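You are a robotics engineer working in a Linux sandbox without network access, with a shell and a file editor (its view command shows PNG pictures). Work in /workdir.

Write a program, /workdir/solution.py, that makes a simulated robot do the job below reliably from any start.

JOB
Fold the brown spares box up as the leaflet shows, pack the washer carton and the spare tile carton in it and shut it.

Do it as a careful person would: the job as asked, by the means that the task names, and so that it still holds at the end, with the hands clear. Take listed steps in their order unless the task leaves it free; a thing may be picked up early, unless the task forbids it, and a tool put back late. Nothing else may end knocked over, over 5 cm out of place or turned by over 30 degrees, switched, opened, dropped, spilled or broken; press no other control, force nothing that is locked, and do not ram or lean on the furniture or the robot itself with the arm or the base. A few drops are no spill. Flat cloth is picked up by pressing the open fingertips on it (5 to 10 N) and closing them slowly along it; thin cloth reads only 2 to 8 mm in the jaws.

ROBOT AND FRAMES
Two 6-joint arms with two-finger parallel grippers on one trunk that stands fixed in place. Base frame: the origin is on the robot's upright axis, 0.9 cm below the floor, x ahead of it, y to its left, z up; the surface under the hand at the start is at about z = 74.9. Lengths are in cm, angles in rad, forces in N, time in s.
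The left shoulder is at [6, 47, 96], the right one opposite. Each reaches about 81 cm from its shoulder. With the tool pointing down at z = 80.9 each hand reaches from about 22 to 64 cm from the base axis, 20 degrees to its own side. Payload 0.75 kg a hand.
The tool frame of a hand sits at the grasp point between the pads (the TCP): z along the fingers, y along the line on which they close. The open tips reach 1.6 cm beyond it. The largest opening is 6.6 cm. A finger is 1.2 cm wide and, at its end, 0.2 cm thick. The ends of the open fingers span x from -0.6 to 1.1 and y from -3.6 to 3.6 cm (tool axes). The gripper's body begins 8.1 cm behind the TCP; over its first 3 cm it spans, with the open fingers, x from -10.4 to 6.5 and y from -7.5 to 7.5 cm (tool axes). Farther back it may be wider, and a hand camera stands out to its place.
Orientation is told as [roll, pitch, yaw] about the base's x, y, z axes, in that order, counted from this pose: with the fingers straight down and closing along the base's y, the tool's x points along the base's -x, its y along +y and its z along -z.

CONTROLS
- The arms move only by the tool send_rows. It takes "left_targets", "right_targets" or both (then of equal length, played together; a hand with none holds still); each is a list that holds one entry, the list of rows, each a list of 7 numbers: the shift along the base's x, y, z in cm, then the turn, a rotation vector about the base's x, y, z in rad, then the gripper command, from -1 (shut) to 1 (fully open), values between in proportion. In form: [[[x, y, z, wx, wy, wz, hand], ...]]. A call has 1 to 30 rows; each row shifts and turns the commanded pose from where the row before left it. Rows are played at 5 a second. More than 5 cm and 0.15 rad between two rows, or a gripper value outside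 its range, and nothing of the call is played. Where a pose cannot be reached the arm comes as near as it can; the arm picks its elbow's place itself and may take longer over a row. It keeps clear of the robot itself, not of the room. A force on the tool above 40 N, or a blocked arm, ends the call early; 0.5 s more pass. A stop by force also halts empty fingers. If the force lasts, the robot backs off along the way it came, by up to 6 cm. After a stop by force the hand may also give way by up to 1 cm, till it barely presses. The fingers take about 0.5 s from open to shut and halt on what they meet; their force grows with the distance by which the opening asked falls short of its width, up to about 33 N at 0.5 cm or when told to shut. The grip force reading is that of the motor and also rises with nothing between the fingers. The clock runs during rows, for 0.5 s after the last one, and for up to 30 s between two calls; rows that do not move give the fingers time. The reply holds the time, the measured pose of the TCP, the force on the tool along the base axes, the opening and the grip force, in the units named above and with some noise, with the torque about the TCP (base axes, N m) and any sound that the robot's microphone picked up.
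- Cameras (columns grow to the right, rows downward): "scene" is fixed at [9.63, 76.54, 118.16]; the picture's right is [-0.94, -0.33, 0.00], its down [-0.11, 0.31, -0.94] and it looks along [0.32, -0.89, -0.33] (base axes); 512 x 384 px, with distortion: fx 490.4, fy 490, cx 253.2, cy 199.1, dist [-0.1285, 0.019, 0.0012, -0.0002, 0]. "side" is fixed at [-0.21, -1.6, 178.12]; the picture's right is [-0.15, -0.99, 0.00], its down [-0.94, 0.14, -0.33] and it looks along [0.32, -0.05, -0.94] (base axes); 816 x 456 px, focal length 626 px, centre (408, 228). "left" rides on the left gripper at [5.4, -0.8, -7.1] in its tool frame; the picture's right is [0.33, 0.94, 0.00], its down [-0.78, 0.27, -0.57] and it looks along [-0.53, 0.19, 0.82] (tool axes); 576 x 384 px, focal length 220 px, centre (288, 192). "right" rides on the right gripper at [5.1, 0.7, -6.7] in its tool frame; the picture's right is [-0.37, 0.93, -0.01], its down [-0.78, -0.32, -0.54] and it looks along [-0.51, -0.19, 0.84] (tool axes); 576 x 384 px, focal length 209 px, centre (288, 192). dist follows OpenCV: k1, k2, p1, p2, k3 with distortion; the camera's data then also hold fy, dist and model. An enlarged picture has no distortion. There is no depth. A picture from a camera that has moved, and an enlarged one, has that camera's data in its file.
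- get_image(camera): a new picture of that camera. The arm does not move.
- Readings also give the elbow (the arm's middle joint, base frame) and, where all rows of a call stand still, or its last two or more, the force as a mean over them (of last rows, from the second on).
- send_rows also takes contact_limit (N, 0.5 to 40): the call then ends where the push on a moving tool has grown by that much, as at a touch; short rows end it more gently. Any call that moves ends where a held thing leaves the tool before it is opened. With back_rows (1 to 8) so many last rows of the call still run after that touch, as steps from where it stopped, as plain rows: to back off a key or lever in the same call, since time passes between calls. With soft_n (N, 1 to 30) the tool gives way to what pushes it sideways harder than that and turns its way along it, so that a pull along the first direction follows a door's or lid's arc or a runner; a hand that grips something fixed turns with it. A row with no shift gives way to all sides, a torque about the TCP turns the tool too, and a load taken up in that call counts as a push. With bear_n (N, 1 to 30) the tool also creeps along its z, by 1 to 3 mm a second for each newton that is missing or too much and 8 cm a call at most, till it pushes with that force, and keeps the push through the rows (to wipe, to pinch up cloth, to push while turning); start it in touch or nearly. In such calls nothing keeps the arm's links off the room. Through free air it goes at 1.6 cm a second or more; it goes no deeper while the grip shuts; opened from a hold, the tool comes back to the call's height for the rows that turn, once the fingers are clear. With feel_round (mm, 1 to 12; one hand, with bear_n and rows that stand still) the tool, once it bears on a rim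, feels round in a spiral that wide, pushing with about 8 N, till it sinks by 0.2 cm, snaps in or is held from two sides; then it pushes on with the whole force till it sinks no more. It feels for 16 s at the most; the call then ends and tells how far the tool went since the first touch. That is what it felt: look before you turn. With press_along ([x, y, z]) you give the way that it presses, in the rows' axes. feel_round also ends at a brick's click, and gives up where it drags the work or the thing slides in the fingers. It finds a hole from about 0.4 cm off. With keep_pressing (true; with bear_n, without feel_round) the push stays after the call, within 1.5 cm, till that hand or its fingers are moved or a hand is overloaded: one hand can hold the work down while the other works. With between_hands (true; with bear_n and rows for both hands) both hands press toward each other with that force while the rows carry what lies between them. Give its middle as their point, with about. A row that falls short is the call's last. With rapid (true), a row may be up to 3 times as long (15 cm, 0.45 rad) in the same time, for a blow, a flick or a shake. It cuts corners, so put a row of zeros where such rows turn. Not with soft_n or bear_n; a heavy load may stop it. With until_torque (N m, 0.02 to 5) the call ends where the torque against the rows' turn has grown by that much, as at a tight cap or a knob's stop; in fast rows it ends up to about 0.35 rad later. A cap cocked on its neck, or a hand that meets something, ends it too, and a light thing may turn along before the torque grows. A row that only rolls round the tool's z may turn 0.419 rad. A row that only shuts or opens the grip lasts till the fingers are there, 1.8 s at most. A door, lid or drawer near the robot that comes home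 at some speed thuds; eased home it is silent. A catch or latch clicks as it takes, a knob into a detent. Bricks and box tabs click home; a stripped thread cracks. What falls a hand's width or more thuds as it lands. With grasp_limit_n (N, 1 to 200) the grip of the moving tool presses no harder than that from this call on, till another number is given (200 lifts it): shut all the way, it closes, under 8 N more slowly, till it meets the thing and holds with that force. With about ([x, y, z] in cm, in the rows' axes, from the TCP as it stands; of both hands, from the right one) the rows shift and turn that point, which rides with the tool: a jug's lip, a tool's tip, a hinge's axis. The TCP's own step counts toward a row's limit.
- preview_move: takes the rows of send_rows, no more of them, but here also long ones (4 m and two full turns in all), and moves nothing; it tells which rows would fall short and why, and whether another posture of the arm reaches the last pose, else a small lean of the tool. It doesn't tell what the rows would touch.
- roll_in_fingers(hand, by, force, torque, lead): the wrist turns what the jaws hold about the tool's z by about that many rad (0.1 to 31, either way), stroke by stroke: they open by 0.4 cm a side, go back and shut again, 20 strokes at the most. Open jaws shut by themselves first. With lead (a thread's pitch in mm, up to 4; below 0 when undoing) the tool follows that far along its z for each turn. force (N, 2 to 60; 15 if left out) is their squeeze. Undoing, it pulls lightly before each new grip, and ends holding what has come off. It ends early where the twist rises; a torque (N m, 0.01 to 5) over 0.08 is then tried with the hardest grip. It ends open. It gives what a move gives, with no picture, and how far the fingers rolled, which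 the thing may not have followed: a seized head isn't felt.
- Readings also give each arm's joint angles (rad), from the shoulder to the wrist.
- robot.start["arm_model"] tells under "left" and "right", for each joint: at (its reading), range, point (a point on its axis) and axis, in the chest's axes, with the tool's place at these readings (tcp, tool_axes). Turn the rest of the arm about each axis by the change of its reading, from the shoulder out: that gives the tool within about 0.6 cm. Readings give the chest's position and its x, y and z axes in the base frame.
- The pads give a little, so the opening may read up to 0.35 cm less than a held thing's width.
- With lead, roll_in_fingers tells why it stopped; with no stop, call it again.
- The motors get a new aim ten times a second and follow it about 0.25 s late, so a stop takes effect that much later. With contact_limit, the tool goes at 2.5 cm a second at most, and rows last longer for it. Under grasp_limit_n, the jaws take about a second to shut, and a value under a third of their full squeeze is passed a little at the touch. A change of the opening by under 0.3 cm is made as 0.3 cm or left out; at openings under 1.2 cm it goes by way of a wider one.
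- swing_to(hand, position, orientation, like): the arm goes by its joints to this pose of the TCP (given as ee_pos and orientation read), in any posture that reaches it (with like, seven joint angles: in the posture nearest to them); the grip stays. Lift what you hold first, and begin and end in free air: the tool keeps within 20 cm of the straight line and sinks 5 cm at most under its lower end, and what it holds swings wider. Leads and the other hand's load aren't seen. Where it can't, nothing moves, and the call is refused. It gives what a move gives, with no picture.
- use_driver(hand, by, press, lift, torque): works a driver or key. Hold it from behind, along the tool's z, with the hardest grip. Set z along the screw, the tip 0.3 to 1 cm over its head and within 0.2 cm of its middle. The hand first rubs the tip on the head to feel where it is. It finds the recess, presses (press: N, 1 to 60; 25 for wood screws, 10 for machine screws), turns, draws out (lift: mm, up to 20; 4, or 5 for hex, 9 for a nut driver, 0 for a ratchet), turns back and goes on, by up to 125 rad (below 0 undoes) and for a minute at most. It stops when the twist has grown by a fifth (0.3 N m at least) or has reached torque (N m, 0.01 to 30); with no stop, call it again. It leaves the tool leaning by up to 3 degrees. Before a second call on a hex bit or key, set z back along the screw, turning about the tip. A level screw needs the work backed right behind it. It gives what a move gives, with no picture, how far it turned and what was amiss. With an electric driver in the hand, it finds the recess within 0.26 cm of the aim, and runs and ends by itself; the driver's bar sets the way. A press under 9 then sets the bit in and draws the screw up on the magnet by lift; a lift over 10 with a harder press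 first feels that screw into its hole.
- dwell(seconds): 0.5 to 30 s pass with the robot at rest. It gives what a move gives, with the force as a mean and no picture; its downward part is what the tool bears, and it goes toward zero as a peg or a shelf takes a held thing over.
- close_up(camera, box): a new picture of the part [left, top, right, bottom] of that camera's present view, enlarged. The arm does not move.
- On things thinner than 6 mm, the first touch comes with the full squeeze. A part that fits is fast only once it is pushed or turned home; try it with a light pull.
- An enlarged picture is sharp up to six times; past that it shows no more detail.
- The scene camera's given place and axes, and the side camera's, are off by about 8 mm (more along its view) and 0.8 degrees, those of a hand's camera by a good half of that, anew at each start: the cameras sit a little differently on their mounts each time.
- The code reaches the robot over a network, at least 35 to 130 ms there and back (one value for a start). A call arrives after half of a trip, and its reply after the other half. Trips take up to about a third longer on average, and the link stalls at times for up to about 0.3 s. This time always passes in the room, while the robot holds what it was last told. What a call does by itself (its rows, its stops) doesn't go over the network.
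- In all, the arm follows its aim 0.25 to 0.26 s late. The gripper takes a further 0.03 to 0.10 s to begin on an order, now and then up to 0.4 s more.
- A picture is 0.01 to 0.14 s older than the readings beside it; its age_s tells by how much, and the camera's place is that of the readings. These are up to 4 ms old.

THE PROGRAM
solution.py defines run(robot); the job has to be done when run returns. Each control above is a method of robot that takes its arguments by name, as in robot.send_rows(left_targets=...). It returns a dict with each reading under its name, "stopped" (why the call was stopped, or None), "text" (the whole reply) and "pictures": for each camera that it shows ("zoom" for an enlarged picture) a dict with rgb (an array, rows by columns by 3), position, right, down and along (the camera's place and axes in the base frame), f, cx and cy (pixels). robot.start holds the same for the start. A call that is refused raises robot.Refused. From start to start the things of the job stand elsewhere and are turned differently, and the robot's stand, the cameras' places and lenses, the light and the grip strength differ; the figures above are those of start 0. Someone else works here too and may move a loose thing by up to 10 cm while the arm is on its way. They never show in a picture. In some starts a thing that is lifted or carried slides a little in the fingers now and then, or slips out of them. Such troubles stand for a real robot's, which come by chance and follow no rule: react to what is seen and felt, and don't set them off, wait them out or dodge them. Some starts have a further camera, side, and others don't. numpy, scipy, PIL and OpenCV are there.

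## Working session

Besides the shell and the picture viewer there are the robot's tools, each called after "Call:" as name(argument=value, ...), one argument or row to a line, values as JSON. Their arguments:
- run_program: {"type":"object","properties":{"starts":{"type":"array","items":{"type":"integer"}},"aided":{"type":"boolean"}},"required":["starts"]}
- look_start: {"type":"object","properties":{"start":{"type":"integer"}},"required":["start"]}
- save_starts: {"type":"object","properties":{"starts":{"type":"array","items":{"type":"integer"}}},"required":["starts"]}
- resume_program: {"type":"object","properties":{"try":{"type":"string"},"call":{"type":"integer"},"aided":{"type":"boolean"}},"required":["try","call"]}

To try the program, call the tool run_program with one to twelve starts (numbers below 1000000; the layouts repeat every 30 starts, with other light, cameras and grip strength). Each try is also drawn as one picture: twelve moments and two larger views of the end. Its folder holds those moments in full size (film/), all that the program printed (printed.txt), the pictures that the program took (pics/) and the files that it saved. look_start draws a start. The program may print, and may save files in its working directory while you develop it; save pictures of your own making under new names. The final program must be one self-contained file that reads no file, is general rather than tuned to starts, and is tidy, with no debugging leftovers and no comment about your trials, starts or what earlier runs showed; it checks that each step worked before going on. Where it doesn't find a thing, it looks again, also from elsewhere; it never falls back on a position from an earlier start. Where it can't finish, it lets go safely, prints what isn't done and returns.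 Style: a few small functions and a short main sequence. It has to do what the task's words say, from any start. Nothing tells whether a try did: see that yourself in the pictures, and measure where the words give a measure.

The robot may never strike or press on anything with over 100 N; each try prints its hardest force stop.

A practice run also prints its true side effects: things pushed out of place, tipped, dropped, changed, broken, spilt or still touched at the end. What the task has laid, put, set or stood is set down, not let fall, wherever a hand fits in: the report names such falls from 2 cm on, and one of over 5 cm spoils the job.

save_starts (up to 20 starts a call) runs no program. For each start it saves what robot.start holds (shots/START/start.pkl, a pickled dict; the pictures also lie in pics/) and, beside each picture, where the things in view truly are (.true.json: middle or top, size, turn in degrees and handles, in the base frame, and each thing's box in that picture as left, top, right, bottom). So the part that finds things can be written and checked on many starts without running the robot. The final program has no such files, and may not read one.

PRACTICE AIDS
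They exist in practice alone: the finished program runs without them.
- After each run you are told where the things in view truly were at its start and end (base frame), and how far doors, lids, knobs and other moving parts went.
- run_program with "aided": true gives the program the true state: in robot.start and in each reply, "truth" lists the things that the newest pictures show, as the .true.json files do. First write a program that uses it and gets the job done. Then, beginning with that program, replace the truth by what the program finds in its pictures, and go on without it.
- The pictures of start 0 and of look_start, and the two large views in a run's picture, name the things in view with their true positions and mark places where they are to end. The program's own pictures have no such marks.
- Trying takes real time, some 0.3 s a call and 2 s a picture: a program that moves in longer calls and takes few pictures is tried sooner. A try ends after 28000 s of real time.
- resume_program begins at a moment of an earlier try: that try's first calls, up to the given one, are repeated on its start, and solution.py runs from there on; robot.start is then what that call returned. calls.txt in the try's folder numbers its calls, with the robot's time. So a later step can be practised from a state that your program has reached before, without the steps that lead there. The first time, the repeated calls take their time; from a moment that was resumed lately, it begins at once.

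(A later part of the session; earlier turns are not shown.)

```bash
cd /workdir && ls . src dev v | head -150 && wc -l src/* dev/s1.py dev/rig.py dev/lib1.py dev/flatfit.py dev/t7.py && cat src/a_base.py
```

```text
.:
dev
pics
runs
shots
solution.py
src
start0
v

dev:
b.sh
cal.pkl
calib.pkl
e1.py
e10.py
e11.py
e12.py
e13.py
e14.py
e15.py
e16.py
e17.py
e18.py
e19.py
e19_tuck_ok.py
e2.py
e3.py
e4.py
e5.py
e6.py
e7.py
e8.py
e9.py
f1.py
flatfit.py
geo.py
kin.py
lay.py
lay2.py
layouts.pkl
lib0.py
lib1.py
m.py
off.py
plot.py
rig.py
s1.py
summ.py
t1.py
t10.py
t11.py
t2.py
t3.py
t4.py
t5.py
t6.py
t7.py
t8.py
t9.py
truth.py

src:
a_base.py

v:
006_start17.png
006_start4.png
a.png
lay.png
leaf.png
rect.png
side0.png
side1.png
side2.png
  288 src/a_base.py
  202 dev/s1.py
  138 dev/rig.py
   45 dev/lib1.py
   43 dev/flatfit.py
   19 dev/t7.py
  735 total
"""Fold the spares box as its leaflet shows, pack the two cartons in it and shut it.

Lengths are in cm, forces in N, joint angles in rad and all other angles in degrees.
The box frame lies on the bench under the middle of the box's floor: X points to its
right side, Y to its lid and Z up. A fold angle is 0 when flat and 90 when shut.
"""
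from collections import namedtuple
from itertools import product

import cv2
import numpy as np
from numpy.linalg import inv, norm
from scipy.optimize import least_squares
from scipy.spatial.transform import Rotation

X, Y, Z = np.eye(3)
ZERO = np.zeros(3)


class Failed(Exception):
    """A step did not come out as it should."""


# ---------------------------------------------------------------- geometry

def frame(axes=np.eye(3), origin=ZERO):
    pose = np.eye(4)
    pose[:3, :3], pose[:3, 3] = axes, origin
    return pose


def shift(x=0, y=0, z=0):
    return frame(origin=(x, y, z))


def twist(six):
    """The pose given by a shift and a rotation vector."""
    return frame(cv2.Rodrigues(np.array(six[3:], float))[0], six[:3])


def turn(axis, angle, about=ZERO):
    axes = cv2.Rodrigues(axis * np.radians(angle))[0]
    return frame(axes, about - axes @ about)


def apply(pose, points):
    return np.asarray(points, float) @ pose[:3, :3].T + pose[:3, 3]


def difference(a, b):
    """The shift and the rotation vector that lead from pose b to pose a."""
    return np.r_[a[:3, 3] - b[:3, 3], Rotation.from_matrix(a[:3, :3] @ b[:3, :3].T).as_rotvec()]


def unit(vector):
    return vector / (norm(vector, axis=-1, keepdims=True) + 1e-12)


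def polar(angle):
    return np.exp(1j * np.radians(angle))


def heading(vector):
    return np.degrees(np.arctan2(vector[1], vector[0]))


def wrap(angle):
    return (angle + 180) % 360 - 180


# ---------------------------------------------------------------- arms

OPEN = 6.6
JOINTS = [0, 1, 3, 4, 5, 6]
FRICTION = np.array([4.5, 11, 8, 2, 1.5, 5]) * 1e-3    # rad by which a moving joint trails
STIFFNESS = np.array([67, 290, 190, 65, 110, 15])      # N m / rad against a push on the tool
BEARING = np.array([69, 424, 363, 125, 59, 17])        # N m / rad against the arm's own weight
HAND_HULL = [(0, 0, 2), (-11, 0, -10), (7, 0, -8), (0, 8, -8), (0, -8, -8), (0, 0, -23)]

Way = namedtuple("Way", "pose force gap", defaults=(ZERO, None))


def tip(y=0):
    """A point on the line through the fingertips, in tool axes."""
    return np.array([0.25, y, 1.6])


def lean(angle, toward):
    """The fingers' direction when the wrist leans by angle toward a heading."""
    return (turn(Z, toward) @ turn(Y, angle))[:3, :3] @ -Z


def tool(at, along, jaws, y=0):
    """The tool pose that puts tip(y) at a point, with given finger and closing directions."""
    side = unit(np.cross(jaws, along))
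    axes = np.c_[side, np.cross(unit(along), side), unit(along)]
    return frame(axes, at - axes @ tip(y))


def blend(a, b, share):
    axes = cv2.Rodrigues(share * difference(b, a)[3:])[0] @ a[:3, :3]
    return frame(axes, (1 - share) * apply(a, tip()) + share * apply(b, tip()) - axes @ tip())


def camera_pose(picture):
    axes = np.array([picture["right"], picture["down"], picture["along"]]).T
    return frame(Rotation.from_matrix(axes).as_matrix(), picture["position"])


class Arm:
    """One soft arm: its kinematics, its calibration and what it was last told."""

    def __init__(self, name, start):
        model, chest = start["arm_model"][name], np.array(start["chest position"])
        self.name = name
        self.at, self.range, points, axes = (np.array(model[key])[JOINTS] for key in ("at", "range", "point", "axis"))
        self.points, self.axes = points + chest, unit(axes)
        self.tool = frame(Rotation.from_matrix(np.transpose(model["tool_axes"])).as_matrix(), model["tcp"] + chest)
        self.base, self.offset = np.eye(4), np.zeros(6)
        self.take(start)
        self.mount = inv(self.read) @ camera_pose(start["pictures"][name])
        self.gap = self.opening
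        self.rest()

    def take(self, reply):
        """Note the readings of a reply."""
        axes = Rotation.from_euler("xyz", reply[self.name + "_orientation"]).as_matrix() @ np.diag([-1, 1, -1])
        self.read = frame(axes, reply[self.name + "_ee_pos"])
        self.joints = self.inverse(self.read, np.array(reply[self.name + "_joint angles"])[JOINTS], margin=-0.1)[0]
        self.opening = reply[self.name + "_opening"]

    def rest(self):
        """Start afresh from the readings, as the robot does after a stop."""
        self.q, self.aim, self.force = self.joints, self.read, ZERO
        self.lag = self.bend = np.zeros(6)

    def chain(self, q):
        """The tool pose, the Jacobian and a point on each joint's axis."""
        pose, points, axes = np.eye(4), np.zeros((6, 3)), np.zeros((6, 3))
        for i, angle in enumerate(np.degrees(q - self.at)):
            points[i], axes[i] = apply(pose, self.points[i]), pose[:3, :3] @ self.axes[i]
            pose = pose @ turn(self.axes[i], angle, self.points[i])
        pose = pose @ self.tool
        return pose, np.c_[np.cross(axes, pose[:3, 3] - points), axes].T, points

    def inverse(self, pose, q, margin=0.03):
        """The joint angles near q for a pose, and whether they reach it."""
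        weight = np.array([1, 1, 1, 20, 20, 20])
        for _ in range(40):
            got, jacobian, _ = self.chain(q)
            error, jacobian = difference(pose, got) * weight, jacobian * weight[:, None]
            if abs(error).max() < 0.002:
                break
            step = np.linalg.solve(jacobian.T @ jacobian + 0.3 * np.eye(6), jacobian.T @ error)
            q = np.clip(q + step / max(1, abs(step).max() / 0.4), *(self.range + [margin, -margin]).T)
        return q, abs(error).max() < 0.1

    def pose(self, q):
        """Where the tool truly is when the joints read q."""
        return self.base @ self.chain(q + self.offset)[0]

    def solve(self, pose, q):
        q, reached = self.inverse(inv(self.base) @ pose, q + self.offset)
        return q - self.offset, reached

    def posture(self, pose):
        """Joint angles for a true pose, with the elbow up and the wrist bent down, or None."""
        for forearm, roll in product((0, 1.5, -1.5), (0, 2, -2)):
            q, reached = self.solve(pose, np.array([0, 0.4, 1.8, forearm, 0.8, roll]))
            if reached and q[2] > 0.3 and q[4] > 0:
                return q
        return None

    def row(self, q, force, gap):
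        """The row that brings the joints to q in spite of sag, friction and the force to be exerted."""
        pose, jacobian, points = self.chain(q)
        weight = sum(mass * np.cross(jacobian[3:].T, at - points)[:, 2] * (np.arange(6) < borne_by)
                     for at, borne_by, mass in ((points[2], 2, 0.82), (points[4], 3, 0.8), (pose[:3, 3], 6, 0.38)))
        bend = jacobian[:3].T @ force / 100 / STIFFNESS
        self.lag = np.clip(self.lag + 4 * (q - self.q) + bend - self.bend, -FRICTION, FRICTION)
        aim = shift(z=0.23) @ self.chain(q + 0.098 * weight / BEARING + self.lag + bend)[0]
        row = [*difference(aim, self.aim), np.clip(2 * gap / OPEN - 1, -1, 1)]
        self.q, self.aim, self.force, self.bend, self.gap = q, aim, force, bend, gap
        return [float(value) for value in row]


class Rig:
    """Both arms. Poses and forces are given in self.frame."""

    def __init__(self, robot):
        self.robot = robot
        self.arms = self.left, self.right = Arm("left", robot.start), Arm("right", robot.start)
        self.frame = np.eye(4)
        self.heard = ""

    def call(self, control, **arguments):
        reply = getattr(self.robot, control)(**arguments)
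        self.heard += reply.get("heard") or ""
        if "left_ee_pos" in reply:
            for arm in self.arms:
                arm.take(reply)
        return reply

    def wait(self, seconds):
        self.call("dwell", seconds=seconds)

    def now(self, arm):
        return inv(self.frame) @ arm.pose(arm.joints)

    def told(self, arm):
        return Way(inv(self.frame) @ arm.pose(arm.q), self.frame[:3, :3].T @ arm.force, arm.gap)

    def play(self, tracks, **options):
        """Play {arm: [(joints, force, gap), ...]}, one entry a row."""
        done, count = 0, len(next(iter(tracks.values())))
        while done < count:
            rows = {arm.name + "_targets": [[arm.row(*entry) for entry in track[done:done + 30]]]
                    for arm, track in tracks.items()}
            stop = self.call("send_rows", **rows, **options)["stopped"]
            if not stop:
                done += 30
            elif "held thing" in stop:
                done += int(stop.split("row ")[1].split()[0]) - 1
                for arm in self.arms:
                    arm.aim = arm.read
            else:
                for arm in self.arms:
                    arm.rest()
                raise Failed(stop)

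    def move(self, paths, step=1.5, pause=1, **options):
        """Move along {arm: ways or poses} in straight lines, the arms keeping pace with each other."""
        paths = {arm: path if isinstance(path, list) else [path] for arm, path in paths.items()}
        last = {arm: self.told(arm) for arm in paths}
        tracks = {arm: [(arm.q,)] for arm in paths}
        for leg in range(max(map(len, paths.values()))):
            legs, rows = {}, 1
            for arm, path in paths.items():
                a, b = last[arm], path[min(leg, len(path) - 1)]
                b = b if isinstance(b, Way) else Way(b)
                last[arm] = b = b._replace(gap=a.gap if b.gap is None else b.gap)
                legs[arm], change = (a, b), difference(b.pose, a.pose)
                rows = max(rows, 1 + int(max(norm(change[:3]) / step, norm(change[3:]) / 0.09, norm(b.force - a.force) / 5)))
            for (arm, (a, b)), share in product(legs.items(), np.arange(1, rows + 1) / rows):
                q = arm.solve(self.frame @ blend(a.pose, b.pose, share), tracks[arm][-1][0])[0]
                force = self.frame[:3, :3] @ (a.force + share * (b.force - a.force))
                tracks[arm].append((q, force, a.gap + share * (b.gap - a.gap)))
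        self.play({arm: track[1:] + track[-1:] * pause for arm, track in tracks.items()}, **options)

    def jaws(self, arm, gap, limit=200):
        self.move({arm: self.told(arm)._replace(gap=gap)}, pause=2 if limit == 200 else 5, grasp_limit_n=limit)

    def swing(self, arm, pose, gap=None):
        """Go through free air: the fingertips in a straight line, the wrist by its joints."""
        goal = arm.posture(self.frame @ pose)
        if goal is None:
            raise Failed(f"out of the {arm.name} hand's reach")
        a, b = (apply(arm.chain(q)[0], tip()) for q in (arm.q, goal))
        rows = 2 + int(max(abs(goal - arm.q) @ [1.5, 1.5, 1.5, 1, 1, 1] / 0.12, norm(b - a) / 3))
        track = []
        for share in np.r_[np.arange(1, rows), rows - 0.3, rows, rows] / rows:
            q = arm.q + share * (goal - arm.q)
            for _ in range(4):
                got, jacobian, _ = arm.chain(q)
                slope, error = jacobian[:3, :3], a + share * (b - a) - apply(got, tip())
                q[:3] += np.linalg.solve(slope.T @ slope + 20 * np.eye(3), slope.T @ error)
            track.append((q, ZERO, arm.gap if gap is None else gap))
        self.play({arm: track}, **({} if gap is None else {"grasp_limit_n": 200}))
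        error = difference(arm.read, arm.chain(goal)[0])
        if norm(error[:3]) > 0.4:
            error[3:] *= norm(error[3:]) > 0.025
            arm.aim = frame(twist(error)[:3, :3] @ arm.aim[:3, :3], arm.aim[:3, 3] + error[:3])
            self.catch_up(arm)

    def catch_up(self, arm):
        """Lead an arm that has fallen short on to the posture it was told."""
        goal, arm.q = arm.q, arm.joints
        rows = 2 + int(abs(goal - arm.q).sum() / 0.05)
        self.play({arm: [(q, ZERO, arm.gap) for q in np.linspace(arm.q, goal, rows)]})

    def let_go(self, arm, gap, away=(0, 0, 6)):
        """Take the strain out of the arm, open the jaws and leave."""
        here = self.now(arm)
        self.move({arm: here})
        self.jaws(arm, gap)
        self.move({arm: shift(*away) @ here})
```

```bash
cd /workdir && cat dev/f1.py && cat dev/flatfit.py && cat dev/t7.py
```

```text
import pickle
BENCH=74.2
def clear(pose):
    x,y,z=apply(pose,HAND_HULL).T; z=z-BENCH
    return (x<46+.6*z).all() and ((x>20)|(z>26)).all()
def run(robot):
    rig=Rig(robot); out=[]; tr=robot.start['truth']; L=pickle.load(open('/workdir/dev/layouts.pkl','rb'))
    def shot(arm):
        r=rig.call('get_image',camera=arm.name); out.append((arm.name,arm.joints,r['pictures'][arm.name],r['truth']))
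    call=rig.call
    def c2(n,**k):
        r=call(n,**k)
        for key in r:
            if 'reach' in key: print('!!',key,r[key])
        return r
    rig.call=c2
    home={a:tool([30,s*38,BENCH+24],-Z,Y) for a,s in zip(rig.arms,(1,-1))}
    for a in rig.arms: rig.swing(a,home[a],OPEN)
    c=np.array([t for t in tr if t['name']=='brown spares box'][0]['centre'])
    for arm,y in((rig.right,-20),(rig.left,8)):
        spot=np.array([37,y,BENCH]); back=heading(arm.points[0]-spot)
        def pose(at,tilt,to,roll,d): return shift(*at)@turn(Z,back+to)@turn(Y,tilt)@turn(Z,roll-to)@turn(X,180)@shift(z=-d)
        for roll in(-120,0,120): rig.swing(arm,pose(spot,0,0,roll,20)); shot(arm)
        for v in((30,70,140,12),(30,-80,90,14),(0,0,60,9),(22,0,10,16),(20,180,-30,12),(32,90,-70,10),(30,-70,-140,12)):
            for share in np.linspace(0,1,6):
                p=pose(c+share*([33,y*1.2,BENCH]-c),*v)
                if clear(p) and arm.posture(p) is not None: rig.swing(arm,p); shot(arm); break
            else: print('skip',arm.name,v)
        rig.swing(arm,home[arm])
    S=dict(robot.start); pickle.dump((S,out),open('views.pkl','wb'))
from scipy import ndimage as ndi
from scipy.optimize import least_squares
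HALF=[(5.57,27.2),(6.71,23.5),(7.27,23.5),(7.27,22.85),(10.9,21.45),(10.9,15.98),(9.85,13.87),(8.75,12.48),(7.95,11.97),(7.27,11.85),(7.27,11.15),(7.65,11.15),(7.65,6.35),(7.97,6.35),(7.97,11.6),(10.94,11.6),(11.95,9.6),(11.95,6.35),(12.15,6.35),(12.15,-6.35),(11.95,-6.35),(11.95,-10.13),(10.95,-12.15),(7.97,-12.15),(7.97,-6.35),(7.65,-6.35),(7.65,-6.65),(7.8,-7.2),(7.8,-11.17),(7.4,-11.17),(7.4,-11.84),(7.08,-16.12),(5.95,-16.12),(5.78,-16.42),(2.62,-16.42),(2.45,-16.12)]
OUT=np.array(HALF+[(-x,y) for x,y in HALF[::-1]])[::-1]   # ccw
SLOTS=[np.array([(s*4.2-1.84,-6.23),(s*4.2-1.84,-5.75),(s*4.2+1.84,-5.75),(s*4.2+1.84,-6.23)]) for s in(1,-1)]
def samples(polys,step=.4):
    P=[];N=[]
    for p in polys:
        for a,b in zip(p,np.roll(p,-1,0)):
            L=np.linalg.norm(b-a); n=int(L/step); t=(b-a)/L
            for k in range(n if L>.75 else 0): P.append(a+(b-a)*(k+.5)/n); N.append([t[1],-t[0]])
    return np.c_[P,np.zeros(len(P))],np.c_[N,np.zeros(len(N))]
EP,EN=samples([OUT]+SLOTS)
def camR(c): return Rot.from_matrix(np.array([c['right'],c['down'],c['along']]).T).as_matrix()
def pj(c,R,t,P):
    d=(P-t)@R; return d[...,:2]/np.maximum(d[...,2:],.1)*c['f']+[c['cx'],c['cy']]
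def fit_flat(c,R,t,ranges=(30,20,12,8,5,3,2,2),dbg=None):
    """R,t camera pose in box frame"""
    im=cv2.GaussianBlur(c['rgb'].astype(np.float32),(0,0),.7); H,W=im.shape[:2]
    R0,t0=R,t
    for rg in ranges:
        P=EP.copy(); P[:,2]=np.where(((t-P)*EN).sum(1)>0,-.15,.15)
        u=pj(c,R,t,P); T=np.cross([0,0,1],EN); tt=pj(c,R,t,P+.05*T)-u; tt/=np.linalg.norm(tt,axis=1)[:,None]+1e-9
        n=np.c_[tt[:,1],-tt[:,0]]; n*=np.sign(((pj(c,R,t,P+.05*EN)-u)*n).sum(1))[:,None]
        s=np.arange(-rg-3,rg+3.01,.5); g=u[:,None]+n[:,None]*s[None,:,None]-.5
        v=cv2.remap(im,g[...,0].astype(np.float32),g[...,1].astype(np.float32),cv2.INTER_LINEAR,borderValue=(0,0,0))
        ch=(v[...,0]-v[...,1])/(v[...,0]+v[...,1]+10)
        ok=(ch[:,:-12]>.05)&(ch[:,12:]<-.04)
        f=v[...,0]-.7*v[...,1]; gr=(f[:,4:-8]-f[:,8:-4])*ok
        k=gr.argmax(1); i=np.arange(len(k)); good=gr[i,k]>5
        ff=f[i[:,None],k[:,None]+np.arange(13)]; d=np.maximum(-np.diff(ff,axis=1),0)**2
        off=s[k]+.25+.5*(d*np.arange(12)).sum(1)/(d.sum(1)+1e-9)
        m=u+n*off[:,None]
        def res(x):
            R2=rv(x[:3])@R0; t2=t0+x[3:]
            return np.r_[((pj(c,R2,t2,P[good])-m[good])*n[good]).sum(1),x[:3]*rg,x[3:]*rg*(.5 if rg>8 else .05)]
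        o=least_squares(res,np.r_[logr(R@R0.T),t-t0],loss='cauchy',f_scale=rg/5)
        R=rv(o.x[:3])@R0; t=t0+o.x[3:]
    if dbg is not None:
        a=c['rgb'].copy()
        for p,gd in zip(pj(c,R,t,P),good): cv2.circle(a,(int(p[0]),int(p[1])),1,(0,255,255) if gd else (255,0,0),-1)
        dbg.append(a)
    return R,t,good.sum(),np.median(np.abs(o.fun[:-6]))
for f in('lib1','flatfit'): exec(open(f'dev/{f}.py').read())
allr=pickle.load(open('dev/calib.pkl','rb')); cal={}; ims=[]
def X6(x): return frame(rv(x[3:6]),x[:3])
for run,(rec,am) in allr.items():
  s=int(run.split('start')[1]); S=pickle.load(open(f'shots/{s}/start.pkl','rb')) if s<40 else None
  V=pickle.load(open(f'runs/{run}/views.pkl','rb'))[0]
  for h in HANDS:
    K=Kin(am[h],np.array([0,0,96])); D=[(K.ik(r['T'],r['q'])[0],r['Tt']@r['mount']) for r in rec if r['h']==h and r['n']>110 and r['e']<.17]
    Ms=[r['mount'] for r in rec if r['h']==h]; M=Ms[0]; print('mount sd',np.std([diff(m,M) for m in Ms],0)*100)
    def res(x): return np.r_[np.concatenate([diff(frame(p=x[:3])@K.fk(q+x[3:9]+x[15]*K.sag(q))@M@X6(x[9:15]),T)*[1,1,1,20,20,20]/.05 for q,T in D]),x/np.r_[[.4]*3,[.01]*3,[.03]*3,.4,.4,.8,[.01]*3,.3]]
    o=least_squares(res,np.zeros(16)); x=o.x; print(run,h,x[:3],x[3:9]*1000,x[9:12],x[12:15]*1000,x[15:],np.std(o.fun)*.05)
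    cal[s,h]=(x,M@X6(x[9:15]))
    c=[v[3] for v in V if v[0]==h]; im=np.percentile([a['rgb'] for a in c],70,axis=0).astype(np.uint8); Mc=cal[s,h][1]
    for im,w in((im,0),(np.array(Image.open(f'runs/{run}/pics/000_{h}.png').convert('RGB')),3.3)):
        a=cv2.resize((255*(im/255)**.6).astype(np.uint8),None,fx=4,fy=4,interpolation=cv2.INTER_CUBIC)
        P=np.array([[x_,y*w,1.6] for x_ in(-.3,.8) for y in(-1,1)]); u=pj(c[0],Mc[:3,:3],Mc[:3,3],P)*4
        for p in u: cv2.circle(a,(int(p[0]),int(p[1])),2,(255,0,0),-1)
        for p in (u[:1] if w==0 else u[:2]): ims.append(a[int(p[1])-130:int(p[1])+130,int(p[0])-130:int(p[0])+130])
Image.fromarray(np.vstack([np.hstack(ims[i:i+6]) for i in(0,6,12)])).save('v/a.png'); save('dev/cal',cal)
```

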